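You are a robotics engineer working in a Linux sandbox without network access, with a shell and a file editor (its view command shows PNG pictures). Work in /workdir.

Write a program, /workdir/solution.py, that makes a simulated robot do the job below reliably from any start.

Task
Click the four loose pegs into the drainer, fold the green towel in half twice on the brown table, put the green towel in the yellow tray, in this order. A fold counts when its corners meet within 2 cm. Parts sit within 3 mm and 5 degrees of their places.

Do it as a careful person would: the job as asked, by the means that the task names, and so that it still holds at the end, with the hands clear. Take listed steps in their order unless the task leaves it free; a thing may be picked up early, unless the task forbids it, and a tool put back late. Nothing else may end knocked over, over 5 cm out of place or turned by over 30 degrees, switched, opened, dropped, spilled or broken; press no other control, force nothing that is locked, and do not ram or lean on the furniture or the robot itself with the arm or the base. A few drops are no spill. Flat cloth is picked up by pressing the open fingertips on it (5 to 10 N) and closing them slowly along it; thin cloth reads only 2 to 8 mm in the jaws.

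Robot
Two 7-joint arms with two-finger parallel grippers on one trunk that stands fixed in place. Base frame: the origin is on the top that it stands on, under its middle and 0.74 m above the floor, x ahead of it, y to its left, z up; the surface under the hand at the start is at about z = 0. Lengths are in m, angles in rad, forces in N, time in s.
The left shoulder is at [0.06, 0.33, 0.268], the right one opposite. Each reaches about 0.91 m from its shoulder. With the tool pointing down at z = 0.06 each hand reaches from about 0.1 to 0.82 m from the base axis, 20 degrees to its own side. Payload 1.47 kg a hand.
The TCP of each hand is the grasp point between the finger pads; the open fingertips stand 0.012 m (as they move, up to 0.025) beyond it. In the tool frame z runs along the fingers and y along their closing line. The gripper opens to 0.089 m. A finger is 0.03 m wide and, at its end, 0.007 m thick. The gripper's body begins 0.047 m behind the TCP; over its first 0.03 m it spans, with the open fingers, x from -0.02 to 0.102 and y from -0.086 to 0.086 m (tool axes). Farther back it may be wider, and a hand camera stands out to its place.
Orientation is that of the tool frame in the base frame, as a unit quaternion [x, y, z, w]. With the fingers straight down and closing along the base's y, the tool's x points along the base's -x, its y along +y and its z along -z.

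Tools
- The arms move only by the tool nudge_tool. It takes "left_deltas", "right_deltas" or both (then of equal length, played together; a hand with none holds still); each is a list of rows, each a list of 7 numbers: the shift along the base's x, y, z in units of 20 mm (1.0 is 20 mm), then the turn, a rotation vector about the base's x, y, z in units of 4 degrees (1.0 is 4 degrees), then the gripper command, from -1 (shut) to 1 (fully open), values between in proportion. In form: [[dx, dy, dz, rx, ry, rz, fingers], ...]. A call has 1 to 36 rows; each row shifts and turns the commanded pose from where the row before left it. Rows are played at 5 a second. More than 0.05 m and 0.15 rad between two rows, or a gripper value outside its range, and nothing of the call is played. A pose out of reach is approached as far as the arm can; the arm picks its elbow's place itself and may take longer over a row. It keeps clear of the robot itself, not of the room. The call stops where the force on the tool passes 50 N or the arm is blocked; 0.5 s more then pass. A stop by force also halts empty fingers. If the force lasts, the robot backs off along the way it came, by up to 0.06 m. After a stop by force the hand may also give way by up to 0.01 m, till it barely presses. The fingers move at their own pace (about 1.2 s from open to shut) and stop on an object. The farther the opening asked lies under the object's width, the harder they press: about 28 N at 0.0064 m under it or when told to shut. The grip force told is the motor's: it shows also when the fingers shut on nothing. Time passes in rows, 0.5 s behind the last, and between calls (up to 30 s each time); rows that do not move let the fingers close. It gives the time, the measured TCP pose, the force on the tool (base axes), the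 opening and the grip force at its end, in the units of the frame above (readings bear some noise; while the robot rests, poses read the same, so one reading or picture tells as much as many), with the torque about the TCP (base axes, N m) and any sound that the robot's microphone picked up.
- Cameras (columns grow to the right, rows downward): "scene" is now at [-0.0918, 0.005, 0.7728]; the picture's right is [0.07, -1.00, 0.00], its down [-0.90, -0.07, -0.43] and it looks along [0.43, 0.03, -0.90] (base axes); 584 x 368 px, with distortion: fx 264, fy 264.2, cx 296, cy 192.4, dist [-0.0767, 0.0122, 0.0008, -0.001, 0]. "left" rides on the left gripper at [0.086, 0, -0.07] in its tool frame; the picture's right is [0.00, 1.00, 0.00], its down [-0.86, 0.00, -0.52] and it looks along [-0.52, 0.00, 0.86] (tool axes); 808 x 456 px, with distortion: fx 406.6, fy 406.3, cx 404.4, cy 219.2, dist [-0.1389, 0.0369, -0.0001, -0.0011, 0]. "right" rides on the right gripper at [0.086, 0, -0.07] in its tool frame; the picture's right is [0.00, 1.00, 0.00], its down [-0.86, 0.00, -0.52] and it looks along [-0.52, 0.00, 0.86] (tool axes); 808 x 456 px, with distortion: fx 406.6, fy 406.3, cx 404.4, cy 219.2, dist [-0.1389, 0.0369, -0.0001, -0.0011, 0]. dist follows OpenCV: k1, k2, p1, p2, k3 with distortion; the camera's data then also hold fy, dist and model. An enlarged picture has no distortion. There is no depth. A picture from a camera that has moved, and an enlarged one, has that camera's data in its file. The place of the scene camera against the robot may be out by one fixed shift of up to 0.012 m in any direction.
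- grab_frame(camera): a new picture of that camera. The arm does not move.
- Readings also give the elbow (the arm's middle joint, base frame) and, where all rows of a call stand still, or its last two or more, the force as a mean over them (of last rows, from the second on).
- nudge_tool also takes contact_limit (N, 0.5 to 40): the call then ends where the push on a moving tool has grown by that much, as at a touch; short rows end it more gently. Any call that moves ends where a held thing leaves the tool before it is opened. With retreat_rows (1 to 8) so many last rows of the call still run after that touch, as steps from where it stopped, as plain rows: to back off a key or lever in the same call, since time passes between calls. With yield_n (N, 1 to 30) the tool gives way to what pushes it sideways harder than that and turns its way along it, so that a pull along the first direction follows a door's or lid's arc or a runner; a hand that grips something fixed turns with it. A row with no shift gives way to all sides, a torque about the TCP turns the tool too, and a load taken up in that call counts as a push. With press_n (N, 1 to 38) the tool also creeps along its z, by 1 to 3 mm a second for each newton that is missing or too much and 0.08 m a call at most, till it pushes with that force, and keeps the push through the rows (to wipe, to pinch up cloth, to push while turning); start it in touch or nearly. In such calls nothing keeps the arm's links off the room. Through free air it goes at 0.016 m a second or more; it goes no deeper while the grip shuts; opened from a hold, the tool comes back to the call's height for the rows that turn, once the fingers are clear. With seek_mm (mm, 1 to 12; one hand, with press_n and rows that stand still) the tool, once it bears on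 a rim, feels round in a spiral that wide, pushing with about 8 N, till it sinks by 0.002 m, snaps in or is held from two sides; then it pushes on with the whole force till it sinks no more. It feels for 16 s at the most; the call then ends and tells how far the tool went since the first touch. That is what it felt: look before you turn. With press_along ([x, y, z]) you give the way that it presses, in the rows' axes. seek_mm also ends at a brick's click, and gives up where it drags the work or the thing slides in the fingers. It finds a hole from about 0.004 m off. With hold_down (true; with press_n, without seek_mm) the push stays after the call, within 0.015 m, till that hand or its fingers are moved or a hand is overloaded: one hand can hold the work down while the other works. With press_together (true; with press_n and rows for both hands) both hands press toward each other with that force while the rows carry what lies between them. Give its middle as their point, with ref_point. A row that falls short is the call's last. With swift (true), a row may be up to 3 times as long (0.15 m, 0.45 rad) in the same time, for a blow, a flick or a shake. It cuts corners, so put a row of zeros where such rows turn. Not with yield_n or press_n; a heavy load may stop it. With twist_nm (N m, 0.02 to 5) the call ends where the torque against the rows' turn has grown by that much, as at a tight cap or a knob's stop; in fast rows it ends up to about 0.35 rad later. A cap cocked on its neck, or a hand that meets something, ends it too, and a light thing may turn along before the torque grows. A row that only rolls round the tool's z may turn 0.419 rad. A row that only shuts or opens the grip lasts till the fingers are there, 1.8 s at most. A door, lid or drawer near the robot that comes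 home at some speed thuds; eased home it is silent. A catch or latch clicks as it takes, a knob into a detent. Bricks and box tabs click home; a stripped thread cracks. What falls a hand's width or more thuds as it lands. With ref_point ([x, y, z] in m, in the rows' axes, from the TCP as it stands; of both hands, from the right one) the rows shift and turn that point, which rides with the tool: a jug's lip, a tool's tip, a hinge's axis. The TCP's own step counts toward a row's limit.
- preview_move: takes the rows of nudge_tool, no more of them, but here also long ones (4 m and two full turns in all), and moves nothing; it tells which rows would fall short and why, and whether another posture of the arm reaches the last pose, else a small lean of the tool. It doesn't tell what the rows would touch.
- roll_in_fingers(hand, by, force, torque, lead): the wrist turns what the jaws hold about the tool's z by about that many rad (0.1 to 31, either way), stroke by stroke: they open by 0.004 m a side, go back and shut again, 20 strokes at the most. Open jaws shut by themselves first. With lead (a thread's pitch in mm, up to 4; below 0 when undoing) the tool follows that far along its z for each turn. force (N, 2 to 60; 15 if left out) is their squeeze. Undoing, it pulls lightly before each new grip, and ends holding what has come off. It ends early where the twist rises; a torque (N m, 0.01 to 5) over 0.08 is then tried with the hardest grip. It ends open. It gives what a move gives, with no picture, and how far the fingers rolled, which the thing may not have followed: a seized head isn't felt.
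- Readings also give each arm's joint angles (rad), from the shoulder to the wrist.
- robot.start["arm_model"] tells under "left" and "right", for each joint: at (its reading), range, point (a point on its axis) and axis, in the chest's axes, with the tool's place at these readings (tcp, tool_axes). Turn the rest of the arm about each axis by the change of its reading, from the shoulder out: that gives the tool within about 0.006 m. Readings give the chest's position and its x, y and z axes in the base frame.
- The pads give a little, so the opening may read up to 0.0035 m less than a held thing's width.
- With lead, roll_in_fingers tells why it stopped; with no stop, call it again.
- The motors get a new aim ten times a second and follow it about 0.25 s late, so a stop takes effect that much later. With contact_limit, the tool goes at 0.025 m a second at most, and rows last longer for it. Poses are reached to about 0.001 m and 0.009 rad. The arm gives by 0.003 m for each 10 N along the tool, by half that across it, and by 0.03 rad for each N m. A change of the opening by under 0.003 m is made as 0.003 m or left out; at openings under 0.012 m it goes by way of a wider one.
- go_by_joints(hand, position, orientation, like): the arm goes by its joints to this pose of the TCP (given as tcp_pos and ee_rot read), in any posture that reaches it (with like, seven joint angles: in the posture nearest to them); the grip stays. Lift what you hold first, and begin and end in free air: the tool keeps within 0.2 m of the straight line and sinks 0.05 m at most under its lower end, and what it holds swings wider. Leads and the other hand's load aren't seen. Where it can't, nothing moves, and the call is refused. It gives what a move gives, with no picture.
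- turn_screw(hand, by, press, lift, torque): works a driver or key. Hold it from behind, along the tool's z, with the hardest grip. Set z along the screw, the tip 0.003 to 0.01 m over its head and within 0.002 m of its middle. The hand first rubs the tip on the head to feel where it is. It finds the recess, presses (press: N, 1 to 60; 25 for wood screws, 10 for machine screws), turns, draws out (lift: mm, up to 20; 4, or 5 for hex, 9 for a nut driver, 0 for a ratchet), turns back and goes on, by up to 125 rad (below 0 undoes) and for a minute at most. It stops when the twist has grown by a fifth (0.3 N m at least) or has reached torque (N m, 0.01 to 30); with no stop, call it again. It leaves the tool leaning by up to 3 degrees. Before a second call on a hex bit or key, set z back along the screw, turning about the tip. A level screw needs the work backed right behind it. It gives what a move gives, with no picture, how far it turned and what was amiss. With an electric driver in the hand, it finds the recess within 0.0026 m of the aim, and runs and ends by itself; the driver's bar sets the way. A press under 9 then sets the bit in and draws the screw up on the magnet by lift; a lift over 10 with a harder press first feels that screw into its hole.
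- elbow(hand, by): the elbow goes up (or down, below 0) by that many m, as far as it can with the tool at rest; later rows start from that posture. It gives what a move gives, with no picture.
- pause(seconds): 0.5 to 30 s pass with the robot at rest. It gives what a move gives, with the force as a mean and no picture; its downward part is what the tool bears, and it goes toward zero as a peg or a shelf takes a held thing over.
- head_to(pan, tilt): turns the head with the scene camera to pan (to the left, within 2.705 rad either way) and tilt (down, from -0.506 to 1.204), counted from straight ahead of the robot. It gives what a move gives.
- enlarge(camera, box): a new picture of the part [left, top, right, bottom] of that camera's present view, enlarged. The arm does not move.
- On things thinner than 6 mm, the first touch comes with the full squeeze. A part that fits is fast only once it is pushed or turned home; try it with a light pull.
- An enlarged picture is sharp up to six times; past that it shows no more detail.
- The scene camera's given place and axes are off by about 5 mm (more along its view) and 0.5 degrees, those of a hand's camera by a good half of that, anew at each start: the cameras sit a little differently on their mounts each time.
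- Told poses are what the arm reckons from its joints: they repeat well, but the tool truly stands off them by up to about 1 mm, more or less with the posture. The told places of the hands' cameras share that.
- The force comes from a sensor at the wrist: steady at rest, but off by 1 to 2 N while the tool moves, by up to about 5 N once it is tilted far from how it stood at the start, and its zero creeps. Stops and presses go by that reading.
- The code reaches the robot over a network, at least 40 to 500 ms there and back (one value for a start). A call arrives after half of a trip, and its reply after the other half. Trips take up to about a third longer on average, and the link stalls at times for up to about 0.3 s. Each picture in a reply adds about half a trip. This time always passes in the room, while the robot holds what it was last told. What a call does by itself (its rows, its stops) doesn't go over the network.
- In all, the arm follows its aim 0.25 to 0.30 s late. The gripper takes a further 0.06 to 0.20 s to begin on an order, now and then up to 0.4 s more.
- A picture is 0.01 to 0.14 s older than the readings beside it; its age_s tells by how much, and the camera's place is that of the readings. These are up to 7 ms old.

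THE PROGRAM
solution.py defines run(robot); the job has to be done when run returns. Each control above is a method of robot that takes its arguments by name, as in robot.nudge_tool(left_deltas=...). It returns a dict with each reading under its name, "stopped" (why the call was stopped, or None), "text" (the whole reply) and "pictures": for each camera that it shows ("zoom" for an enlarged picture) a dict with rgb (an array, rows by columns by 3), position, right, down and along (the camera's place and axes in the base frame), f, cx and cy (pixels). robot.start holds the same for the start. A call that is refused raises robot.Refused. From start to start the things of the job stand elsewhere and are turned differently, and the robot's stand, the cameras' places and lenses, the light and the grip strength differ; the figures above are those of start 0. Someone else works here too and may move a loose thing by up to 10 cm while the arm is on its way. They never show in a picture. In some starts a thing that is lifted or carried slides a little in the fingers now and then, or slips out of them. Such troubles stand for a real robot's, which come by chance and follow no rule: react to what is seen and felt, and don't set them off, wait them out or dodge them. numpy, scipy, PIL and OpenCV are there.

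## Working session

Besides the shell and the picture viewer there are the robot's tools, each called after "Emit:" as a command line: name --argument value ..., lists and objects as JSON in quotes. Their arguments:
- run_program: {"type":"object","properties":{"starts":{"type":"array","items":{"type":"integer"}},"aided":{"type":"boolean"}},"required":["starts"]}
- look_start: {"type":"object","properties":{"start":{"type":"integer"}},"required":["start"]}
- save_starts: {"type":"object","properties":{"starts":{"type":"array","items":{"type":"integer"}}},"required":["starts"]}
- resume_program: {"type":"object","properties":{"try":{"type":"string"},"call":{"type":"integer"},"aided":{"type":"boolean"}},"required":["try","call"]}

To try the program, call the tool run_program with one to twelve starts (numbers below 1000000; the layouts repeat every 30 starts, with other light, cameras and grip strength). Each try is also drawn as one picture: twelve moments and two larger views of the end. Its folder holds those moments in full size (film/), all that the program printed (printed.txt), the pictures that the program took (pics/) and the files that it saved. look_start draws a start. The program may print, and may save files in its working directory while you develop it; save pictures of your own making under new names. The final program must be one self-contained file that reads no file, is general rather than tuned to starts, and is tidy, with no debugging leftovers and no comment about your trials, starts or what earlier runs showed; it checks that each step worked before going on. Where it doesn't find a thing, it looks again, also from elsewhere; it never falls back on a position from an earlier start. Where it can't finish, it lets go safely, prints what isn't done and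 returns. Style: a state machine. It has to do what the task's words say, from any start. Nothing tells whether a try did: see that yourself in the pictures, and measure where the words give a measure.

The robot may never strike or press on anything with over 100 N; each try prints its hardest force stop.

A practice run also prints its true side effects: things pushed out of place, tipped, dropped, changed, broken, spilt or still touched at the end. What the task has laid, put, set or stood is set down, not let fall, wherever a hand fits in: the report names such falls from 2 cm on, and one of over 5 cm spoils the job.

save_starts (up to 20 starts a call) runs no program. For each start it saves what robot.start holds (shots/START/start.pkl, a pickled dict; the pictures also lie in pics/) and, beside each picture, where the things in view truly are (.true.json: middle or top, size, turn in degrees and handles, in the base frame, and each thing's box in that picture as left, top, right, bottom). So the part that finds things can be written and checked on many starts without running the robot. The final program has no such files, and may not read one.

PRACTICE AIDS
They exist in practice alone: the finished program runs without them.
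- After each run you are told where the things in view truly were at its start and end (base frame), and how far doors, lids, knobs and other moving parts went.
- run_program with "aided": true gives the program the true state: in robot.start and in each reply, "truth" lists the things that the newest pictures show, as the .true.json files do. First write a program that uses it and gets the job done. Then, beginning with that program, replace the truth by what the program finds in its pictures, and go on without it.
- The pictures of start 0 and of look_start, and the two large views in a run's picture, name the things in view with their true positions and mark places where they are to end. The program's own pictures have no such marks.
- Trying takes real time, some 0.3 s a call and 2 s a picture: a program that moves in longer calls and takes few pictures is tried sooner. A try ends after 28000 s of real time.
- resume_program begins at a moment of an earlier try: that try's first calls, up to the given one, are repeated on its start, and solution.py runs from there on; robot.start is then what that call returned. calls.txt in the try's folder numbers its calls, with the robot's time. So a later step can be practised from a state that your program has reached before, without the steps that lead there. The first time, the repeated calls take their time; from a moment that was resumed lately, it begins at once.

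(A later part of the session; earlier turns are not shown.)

```bash
cd /workdir; wc -l src/*.py dev/*.py | tail -60
```

```text
   229 src/20_motion.py
   203 src/30_things.py
   157 src/40_towel.py
    57 src/50_job.py
   189 src/55_pegs.py
   143 src/58_room.py
   289 src/60_spread.py
   229 src/65_fold.py
    64 src/90_run.py
     7 dev/build.py
    21 dev/chk1.py
     9 dev/crop.py
     4 dev/ed.py
    62 dev/fit_fingers.py
    18 dev/flow.py
    16 dev/folds.py
    29 dev/layouts.py
    70 dev/lib0.py
     7 dev/lst.py
    25 dev/mock.py
    22 dev/mock2.py
    32 dev/mock3.py
    12 dev/mont.py
   149 dev/old_65_fold.py
    24 dev/ov.py
    38 dev/rec.py
    13 dev/res.py
    12 dev/show.py
    13 dev/side.py
    16 dev/sq.py
    41 dev/sv.py
    12 dev/t1.py
    14 dev/t_apex.py
    19 dev/t_cloth.py
    30 dev/t_corner.py
    21 dev/t_ear.py
    11 dev/t_heap.py
    22 dev/t_hem.py
     6 dev/t_lay.py
    40 dev/t_pegs.py
    14 dev/t_plan.py
    18 dev/t_str.py
    18 dev/t_survey.py
    13 dev/tails.py
    16 dev/tr.py
    15 dev/vw.py
    58 dev/x_a.py
     3 dev/x_b.py
    13 dev/x_c.py
    23 dev/x_cloth.py
    47 dev/x_end.py
    11 dev/x_hem.py
    28 dev/x_line.py
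    34 dev/x_pin2.py
    48 dev/x_pinch.py
    38 dev/x_re.py
    40 dev/x_s.py
    19 dev/x_two.py
    11 dev/zc.py
  3068 total
```

```bash
cd /workdir; cat src/00_head.py src/10_camera.py src/20_motion.py
```

```text
"""Click four pegs into the drainer, spread and fold the towel twice, and lay it in the tray."""
import contextlib
import itertools
from collections import namedtuple
from functools import cached_property

import cv2
import numpy as np
from scipy import ndimage, optimize
from scipy.spatial.transform import Rotation

# ---------------------------------------------------------------- the robot (m, rad)
HANDS = ("left", "right")
SIDE = {"left": 1.0, "right": -1.0}
OTHER = {"left": "right", "right": "left"}
BASE = {hand: np.array([0.06, 0.33 * SIDE[hand]]) for hand in HANDS}
SHOULDER_Z = 0.268
WRIST_BACK, WRIST_ASIDE = 0.247, 0.076      # the wrist's middle, from the TCP
WRIST_RANGE = (0.21, 0.615)                 # its comfortable distances from the shoulder
UPPER_ARM, FOREARM = 0.298, 0.351
ELBOW_BACK = 0.14                           # how far the elbow may go behind the shoulder
MAX_OPENING = 0.089
TIPS = 0.025                                # the shut fingertips stand this far beyond the TCP
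ROW_SHIFT, ROW_TURN, MAX_ROWS = 0.02, np.radians(4.0), 36
UP = np.array([0.0, 0.0, 1.0])


class Setback(Exception):
    """A step did not work; the state machine looks again and decides how to go on."""


class Slipped(Setback):
    """What was held has left the fingers."""


def wrap(angle):
    return (angle + np.pi) % (2 * np.pi) - np.pi


def unit(vector):
    return np.asarray(vector, float) / np.maximum(np.linalg.norm(vector, axis=-1, keepdims=True), 1e-9)


def heading(vector):
    return np.arctan2(vector[1], vector[0])


def direction(angle):
    return np.stack([np.cos(angle), np.sin(angle)], -1)


def across(vector):
    return np.asarray(vector)[..., 1::-1] * (-1.0, 1.0)


def at(xy, z):
    xy = np.asarray(xy, float)[..., :2]
    return np.concatenate([xy, np.broadcast_to(z, xy.shape[:-1])[..., None]], -1)


def distance(a, b):
    return float(np.linalg.norm(np.asarray(a, float) - np.asarray(b, float)))
# ---------------------------------------------------------------- cameras
CAMERA_PLACE = np.array([0.086, 0.0, -0.07])
CAMERA_AXES = np.array([[0.0, 1.0, 0.0], [-0.8564, 0.0, -0.5163], [-0.5163, 0.0, 0.8564]])
MOUNT_SPREAD = np.array([0.0016, 0.0016, 0.004, 0.004, 0.004, 0.004])
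# Edges of a fully open finger as its camera sees them (tool axes), with the number of points taken on each.
FINGER_EDGES = (((0.015, 0.0521, -0.002), (0.015, 0.0521, 0.0087), 8),
                ((0.015, 0.0511, 0.0107), (0.015, 0.0481, 0.0107), 4),
                ((0.011, 0.0445, 0.0105), (-0.011, 0.0445, 0.0105), 10),
                ((-0.0145, 0.0445, 0.0065), (-0.0145, 0.0445, -0.016), 10))


class View:
    """A picture with its camera's geometry; shift and turn (base axes) correct the told place and axes."""

    def __init__(self, picture, shift=0.0, turn=np.eye(3)):
        self.rgb = np.ascontiguousarray(picture["rgb"], np.uint8)
        self.shift, self.turn = shift, turn
        self.axes = np.array([picture[key] for key in ("right", "down", "along")], float) @ turn.T
        self.position = np.array(picture["position"], float) + shift
        self.focal = np.array([picture["f"], picture.get("fy", picture["f"])], float)
        self.centre = np.array([picture["cx"], picture["cy"]], float)
        self.dist = np.array(picture.get("dist", np.zeros(5)), float)
        self.size = np.array(self.rgb.shape[1::-1])

    def _distort(self, xy):
        k1, k2, p1, p2, k3 = self.dist
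        x, y = xy[..., 0], xy[..., 1]
        r2 = np.minimum(x * x + y * y, 3.0)
        gain = 1 + r2 * (k1 + r2 * (k2 + r2 * k3))
        return np.stack([x * gain + 2 * p1 * x * y + p2 * (r2 + 2 * x * x),
                         y * gain + p1 * (r2 + 2 * y * y) + 2 * p2 * x * y], -1)

    def project_local(self, local):
        depth = np.maximum(local[..., 2:], 1e-4)
        return self._distort(local[..., :2] / depth) * self.focal + self.centre

    def project(self, points):
        return self.project_local((np.asarray(points, float) - self.position) @ self.axes.T)

    def rays(self, pixels):
        seen = (np.asarray(pixels, float) - self.centre) / self.focal
        xy = seen.copy()
        for _ in range(12):
            xy += seen - self._distort(xy)
        return np.concatenate([xy, np.ones_like(xy[..., :1])], -1) @ self.axes

    def on_level(self, pixels, z=0.0):
        """Where the pixels' rays meet the level z, as x and y."""
        rays = self.rays(pixels)
        return self.position[:2] + rays[..., :2] * (z - self.position[2]) / np.minimum(rays[..., 2:], -1e-3)

    def shows(self, pixels, margin=0.0):
        return np.all((pixels >= margin) & (pixels <= self.size - 1 - margin), -1)

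    def sample(self, image, points, outside=0.0):
        return sample(image, self.project(points), outside)

    @cached_property
    def colours(self):
        """Red, green and blue, lightly smoothed."""
        return cv2.split(cv2.GaussianBlur(self.rgb.astype(np.float32), (0, 0), 0.8))

    @cached_property
    def edge_tensor(self):
        tones = [16 * np.sqrt(plane + 4) for plane in self.colours]
        du = [cv2.Sobel(plane, -1, 1, 0, scale=0.125) for plane in tones]
        dv = [cv2.Sobel(plane, -1, 0, 1, scale=0.125) for plane in tones]
        return cv2.merge([sum(a * b for a, b in zip(*pair)) for pair in ((du, du), (du, dv), (dv, dv))])

    def edge_match(self, points, tangents):
        """From -1 to 1 for each point of an outline: how well the picture shows an edge that runs its way."""
        pixels = self.project(points)
        run = self.project(points + 1e-3 * tangents) - pixels
        u, v = np.moveaxis(run / (np.linalg.norm(run, axis=-1, keepdims=True) + 1e-9), -1, 0)
        uu, uv, vv = np.moveaxis(sample(self.edge_tensor, pixels), -1, 0)
        along = np.maximum(uu * u * u + 2 * uv * u * v + vv * v * v, 0)
        over, along = np.sqrt(np.maximum(uu + vv - along, 0)), np.sqrt(along)
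        return (over - along) / (over + along + 7.0)


def hand_view(picture, tcp, mount):
    """A hand camera's picture, tied to the TCP's reading; mount corrects the camera in its own axes."""
    told = View(picture)
    place = tcp + (CAMERA_AXES @ CAMERA_PLACE + mount[:3]) @ told.axes
    return View(picture, place - told.position, Rotation.from_rotvec(mount[3:] @ told.axes).as_matrix())


def find_mount(view):
    """How a hand's camera truly sits, from the outline of its open fingers; None if that is not clear."""
    starts, ways, sides = (np.array(part) for part in zip(*[
        ((np.add(a, share * np.subtract(b, a))) * (1, side, 1), np.subtract(b, a) * (1, side, 1), side)
        for side in (-1, 1) for a, b, count in FINGER_EDGES for share in np.linspace(0, 1, count)]))

    def project(points, scaled):
        mount = scaled * MOUNT_SPREAD
        local = (points - CAMERA_PLACE) @ CAMERA_AXES.T - mount[:3]
        return view.project_local(local @ Rotation.from_rotvec(mount[3:]).as_matrix())

    pixels = project(starts, np.zeros(6))
    tangents = project(starts + 0.01 * ways, np.zeros(6)) - pixels
    normals = tangents[:, ::-1] * (-1, 1) * (sides / np.linalg.norm(tangents, axis=1))[:, None]
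    grey = cv2.GaussianBlur(view.rgb.mean(2).astype(np.float32), (0, 0), 1.0)

    def rise(image, places):
        return sample(image, places + normals) - sample(image, places - normals)

    shifts = np.array(list(itertools.product(range(-30, 31), repeat=2)))[:, None]
    votes = np.clip(rise(np.log(grey + 25), pixels + shifts), -0.1, 0.15)
    for side in (-1, 1):
        pixels[sides == side] += shifts[votes[:, sides == side].sum(1).argmax(), 0]
    steps = np.arange(-4, 4.01, 0.1)[:, None] * np.ones(len(pixels))
    for _ in range(3):
        rises = rise(grey, pixels + steps[..., None] * normals)
        edges = pixels + np.average(steps, 0, np.maximum(rises - 0.5 * rises.max(0), 1e-9))[:, None] * normals
        clear = rises.max(0) > 3
        fit = optimize.least_squares(lambda m: np.r_[((project(starts, m) - edges) * normals).sum(1)[clear] / 0.6, m],
                                     np.zeros(6), loss="soft_l1")
        pixels = project(starts, fit.x)
    good = np.sum(np.abs(fit.fun[:-6]) < 1.5) > 0.62 * len(clear) and np.abs(fit.x).max() < 4.5
    return fit.x * MOUNT_SPREAD if good else None


def sample(image, pixels, outside=0.0):
    """Bilinear values of an image at any array of pixels."""
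    flat = np.clip(pixels, -1e4, 1e4).reshape(-1, 2).astype(np.float32)
    count = len(flat)
    flat = np.resize(flat, (-(-count // 1024), 1024, 2))
    values = cv2.remap(image, flat, None, cv2.INTER_LINEAR, borderValue=(outside,) * 4)
    return values.reshape((-1,) + image.shape[2:])[:count].reshape(pixels.shape[:-1] + image.shape[2:])


class Grid:
    """A map of part of the table: columns run along x, rows along y."""

    def __init__(self, low, high, step):
        self.low, self.step = np.array(low, float), step
        counts = np.ceil((np.array(high) - self.low) / step).astype(int) + 1
        self.xy = self.low + step * np.stack(np.meshgrid(np.arange(counts[0]), np.arange(counts[1])), -1)
        self.shape = self.xy.shape[:2]

    def level(self, z):
        return np.concatenate([self.xy, np.full(self.shape + (1,), z)], -1)

    def cell(self, xy):
        return (np.asarray(xy, float) - self.low) / self.step

    def place(self, cell):
        return self.low + self.step * np.asarray(cell, float)


def climb(score, start, steps, rounds=4, reach=2):
    """Maximises score (of an array of parameter sets) on ever finer grids; gives the parameters and their score."""
    best, steps = np.array(start, float), np.array(steps, float)
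    for _ in range(rounds):
        trials = best + steps * np.array(list(itertools.product(range(-reach, reach + 1), repeat=len(best))))
        scores = score(trials)
        best, steps, reach = trials[scores.argmax()], steps / 2, min(reach, 2)
    return best, float(scores.max())


def peaks(values, radius, count):
    """Cells (column, row) of the highest local maxima of a map."""
    rows, columns = np.nonzero((values == ndimage.maximum_filter(values, 2 * radius + 1)) & (values > 0))
    return np.stack([columns, rows], 1)[np.argsort(-values[rows, columns])[:count]]
# ---------------------------------------------------------------- moving the arms
class Pose(namedtuple("Pose", "p az lean", defaults=(np.zeros(2),))):
    """The TCP's place; az: where the hand's camera side points; lean: where to and how far the fingers slant."""

    def rotation(self):
        return slant(self.lean) * Rotation.from_euler("yz", [np.pi, self.az - np.pi])


def slant(lean):
    return Rotation.from_rotvec(at(-across(lean), 0.0))


def radial(hand, point):
    """Direction from the arm's base to a point."""
    return heading(np.asarray(point)[:2] - BASE[hand])


def lean_needed(hand, place):
    """The least outward lean (inward below zero) that keeps the wrist well within reach and the elbow off the wall."""
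    leans = np.radians(sorted(range(-44, 61, 2), key=abs))
    out = distance(place[:2], BASE[hand]) - WRIST_BACK * np.sin(leans) - WRIST_ASIDE * np.cos(leans)
    up = place[2] - SHOULDER_Z + WRIST_BACK * np.cos(leans) - WRIST_ASIDE * np.sin(leans)
    wrist = np.hypot(out, up)
    spread = np.arccos(np.clip((UPPER_ARM ** 2 + wrist ** 2 - FOREARM ** 2) / (2 * UPPER_ARM * wrist), -1, 1))
    elbow = UPPER_ARM * np.cos(np.arctan2(up, out) + spread)
    return leans[np.argmin(np.abs(wrist - np.clip(wrist, *WRIST_RANGE)) + np.maximum(-ELBOW_BACK - elbow, 0))]


def easy(hand, place, az=None):
    """A pose at that place, as upright as the arm's reach allows; unless told, the camera points outward."""
    place, outward = np.asarray(place, float), radial(hand, place)
    return Pose(place, outward if az is None else az, lean_needed(hand, place) * direction(outward))


def raised(hand, pose, z):
    """The pose at another height, leaning as much more as the arm needs there."""
    return Pose(at(pose.p, z), pose.az, pose.lean + easy(hand, at(pose.p, z)).lean)


def unwound(hand, pose):
    """The same pose, its azimuth counted so that the last joint never has to pass its stop."""
    outward = radial(hand, pose.p)
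    return pose._replace(az=outward + wrap(pose.az - outward))


def blend(a, b, share):
    return Pose(*(x + (y - x) * share for x, y in zip(a, b)))


def swing(hand, start, end, count=None):
    """Poses that lead from start to end round the arm's own base instead of across it."""
    first, turn = radial(hand, start.p), wrap(radial(hand, end.p) - radial(hand, start.p))
    count = count or int(abs(turn) / 0.45) + 1
    end, poses = unwound(hand, end), []
    for share in np.arange(1, count + 1) / count:
        reach = np.interp(share, (0, 1), [distance(pose.p[:2], BASE[hand]) for pose in (start, end)])
        pose = blend(start, end, share)
        poses.append(pose._replace(p=at(BASE[hand] + reach * direction(first + share * turn), pose.p[2])))
    return poses


class Arms:
    """The robot's controls, with the newest readings kept."""

    def __init__(self, robot):
        self.robot = robot
        self.reading = robot.start
        self.heard = ""
        self.mount = {hand: np.zeros(6) for hand in HANDS}
        self.asked = {hand: 0.0 if self.squeeze(hand) > 3 else self.opening(hand) for hand in HANDS}

    def call(self, control, **arguments):
        try:
            reply = getattr(self.robot, control)(**arguments)
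        except self.robot.Refused as refusal:
            raise Setback(f"{control} was refused: {refusal}") from None
        if "left_tcp_pos" in reply:
            self.reading = reply
        self.heard += str(reply.get("heard", ""))
        return reply

    # readings
    def place(self, hand):
        return np.array(self.reading[hand + "_tcp_pos"], float)

    def rotation(self, hand):
        return Rotation.from_quat(self.reading[hand + "_ee_rot"])

    def force(self, hand):
        return np.array(self.reading[hand + "_ft_force"], float)

    def opening(self, hand):
        return float(self.reading[hand + "_gripper_width"])

    def squeeze(self, hand):
        return float(self.reading[hand + "_grasp_force"])

    def pose(self, hand):
        place, fingers = self.place(hand), self.rotation(hand).apply(UP)
        lean = unit(fingers[:2]) * np.arctan2(np.hypot(*fingers[:2]), -fingers[2])
        az = heading((slant(lean).inv() * self.rotation(hand)).apply((1.0, 0.0, 0.0)))
        wound = radial(hand, place) + SIDE[hand] * self.reading[hand + "_joint angles"][6]
        return Pose(place, wound + wrap(az - wound), lean)

    # pictures
    def picture(self, camera):
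        return self.call("grab_frame", camera=camera)["pictures"][camera]

    def look(self, camera):
        picture = self.picture(camera)
        return hand_view(picture, self.place(camera), self.mount[camera]) if camera in HANDS else View(picture)

    def enlarge(self, camera, view, points, margin):
        """An enlarged picture of the part of the present view that holds the points."""
        pixels = view.project(points)
        low = np.clip(pixels.min(0) - margin, 0, view.size - 24)
        high = np.clip(pixels.max(0) + margin, low + 20, view.size - 1)
        reply = self.call("enlarge", camera=camera, box=[int(v) for v in (*low, *high)])
        return View(reply["pictures"]["zoom"], view.shift, view.turn)

    # moves
    def _rows(self, ways, step):
        """Rows that take each hand through its poses, all hands in step."""
        tracks = {hand: [self.pose(hand)] for hand in ways}
        for stage in zip(*ways.values()):
            legs = {hand: (tracks[hand][-1], unwound(hand, pose)) for hand, pose in zip(ways, stage)}
            length = max(max(distance(a.p, b.p) / step, np.hypot(b.az - a.az, distance(a.lean, b.lean)) / (3.2 * step))
                         for a, b in legs.values())
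            count = max(1, int(np.ceil(length - 0.02)))
            for hand, (a, b) in legs.items():
                tracks[hand] += [blend(a, b, k / count) for k in range(1, count + 1)]
        rows = {}
        for hand, track in tracks.items():
            turns = [self.rotation(hand)] + [pose.rotation() for pose in track[1:]]
            fingers = self.fingers(self.asked[hand])
            rows[hand] = [[*((b.p - a.p) / ROW_SHIFT), *((s * r.inv()).as_rotvec() / ROW_TURN), fingers]
                          for a, b, r, s in zip(track, track[1:], turns, turns[1:])]
        return rows

    @staticmethod
    def fingers(opening):
        return float(np.clip(2 * opening / MAX_OPENING - 1, -1, 1))

    def play(self, rows, **options):
        """Plays rows; tells whether they ended at a touch that was asked for."""
        for first in range(0, len(next(iter(rows.values()))), MAX_ROWS):
            part = {hand + "_deltas": np.array(part[first:first + MAX_ROWS], float).tolist()
                    for hand, part in rows.items()}
            reply = self.call("nudge_tool", **part, **options)
            if reply["stopped"]:
                if "as much as was asked" in reply["stopped"]:
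                    return True
                raise (Slipped if "left the tool" in reply["stopped"] else Setback)(reply["stopped"])
        return False

    def travel(self, ways, step=0.045, openings=None, slack=0.004, **options):
        """Moves one or both hands through lists of poses; tells whether a touch ended the move."""
        self.asked.update(openings or {})
        for _ in range(2):
            if self.play(self._rows(ways, step), **options):
                return True
            ways = {hand: way[-1:] for hand, way in ways.items() if distance(self.place(hand), way[-1].p) > slack}
            if not ways:
                return False
        raise Setback(f"the {' and '.join(ways)} hand fell short of its aim")

    def go(self, hand, *poses, opening=None, **options):
        return self.travel({hand: poses}, openings=None if opening is None else {hand: opening}, **options)

    def swing_to(self, hand, pose, *then, **options):
        return self.go(hand, *swing(hand, self.pose(hand), pose), *then, **options)

    def press(self, hand, force, rows, shift=(0.0, 0.0), **options):
        """Pushes straight down with that force, meanwhile shifting sideways."""
        row = [*(np.asarray(shift) / rows / ROW_SHIFT), 0, 0, 0, 0, self.fingers(self.asked[hand])]
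        self.play({hand: [row] * rows}, press_n=force, press_along=[0, 0, -1], **options)

    def shifted(self, hand, shift):
        pose = self.pose(hand)
        return pose._replace(p=pose.p + np.asarray(shift, float))

    def grip(self, openings):
        self.asked.update(openings)
        self.play({hand: [[0] * 6 + [self.fingers(opening)]] for hand, opening in openings.items()})

    def ease_fingers(self, towards, widths, **options):
        """Takes the fingers slowly through these openings; the finger on the side toward stays where it is."""
        self.asked.update({hand: widths[-1] for hand in towards})
        with contextlib.suppress(Slipped):
            self.play({hand: [[*(toward * (before - width) / 2 / ROW_SHIFT), 0, 0, 0, 0, self.fingers(width)]
                              for before, width in zip([widths[0], *widths], widths)]
                       for hand, toward in towards.items()}, **options)

    def steer(self, hand, steps, **options):
        """Plays one row for each pair of a pose and an opening."""
        poses = [self.pose(hand)] + [unwound(hand, pose) for pose, _ in steps]
        turns = [self.rotation(hand)] + [pose.rotation() for pose in poses[1:]]
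        self.asked[hand] = steps[-1][1]
        with contextlib.suppress(Slipped):
            self.play({hand: [[*((b.p - a.p) / ROW_SHIFT), *((s * r.inv()).as_rotvec() / ROW_TURN), self.fingers(opening)]
                              for a, b, r, s, (_, opening) in zip(poses, poses[1:], turns, turns[1:], steps)]},
                      **options)

    def raise_elbows(self):
        """Brings an elbow that has drifted to the side, where there may be a wall, back over its arm."""
        for hand in HANDS:
            aside = across(direction(radial(hand, self.place(hand)))) @ (self.reading[hand + "_elbow"][:2] - BASE[hand])
            if abs(aside) > 0.08:
                was, tcp = np.array(self.reading[hand + "_elbow"]), self.place(hand)
                self.call("elbow", hand=hand, by=0.25)
                note("elbow", hand, aside, was, np.array(self.reading[hand + "_elbow"]), self.place(hand) - tcp)

    def reachable(self, ways):
        """Asks the robot whether the hands can go through these poses from where they are."""
        rows = self._rows(ways, 0.3)
        try:
            reply = self.call("preview_move", **{hand + "_deltas": np.array(part).tolist() for hand, part in rows.items()})
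        except Setback:
            return False
        return "fall short" not in reply["text"]

    def take_posture(self, hand, pose):
        """Goes to a pose by the joints, into the posture with the elbow straight up."""
        outward = radial(hand, pose.p)
        like = [-SIDE[hand] * outward, -0.5, 0.0, 2.1, 0.0, 1.4, SIDE[hand] * wrap(pose.az - outward)]
        reply = self.call("go_by_joints", hand=hand, position=pose.p.tolist(),
                          orientation=pose.rotation().as_quat().tolist(), like=like)
        if reply["stopped"]:
            raise Setback(reply["stopped"])
```

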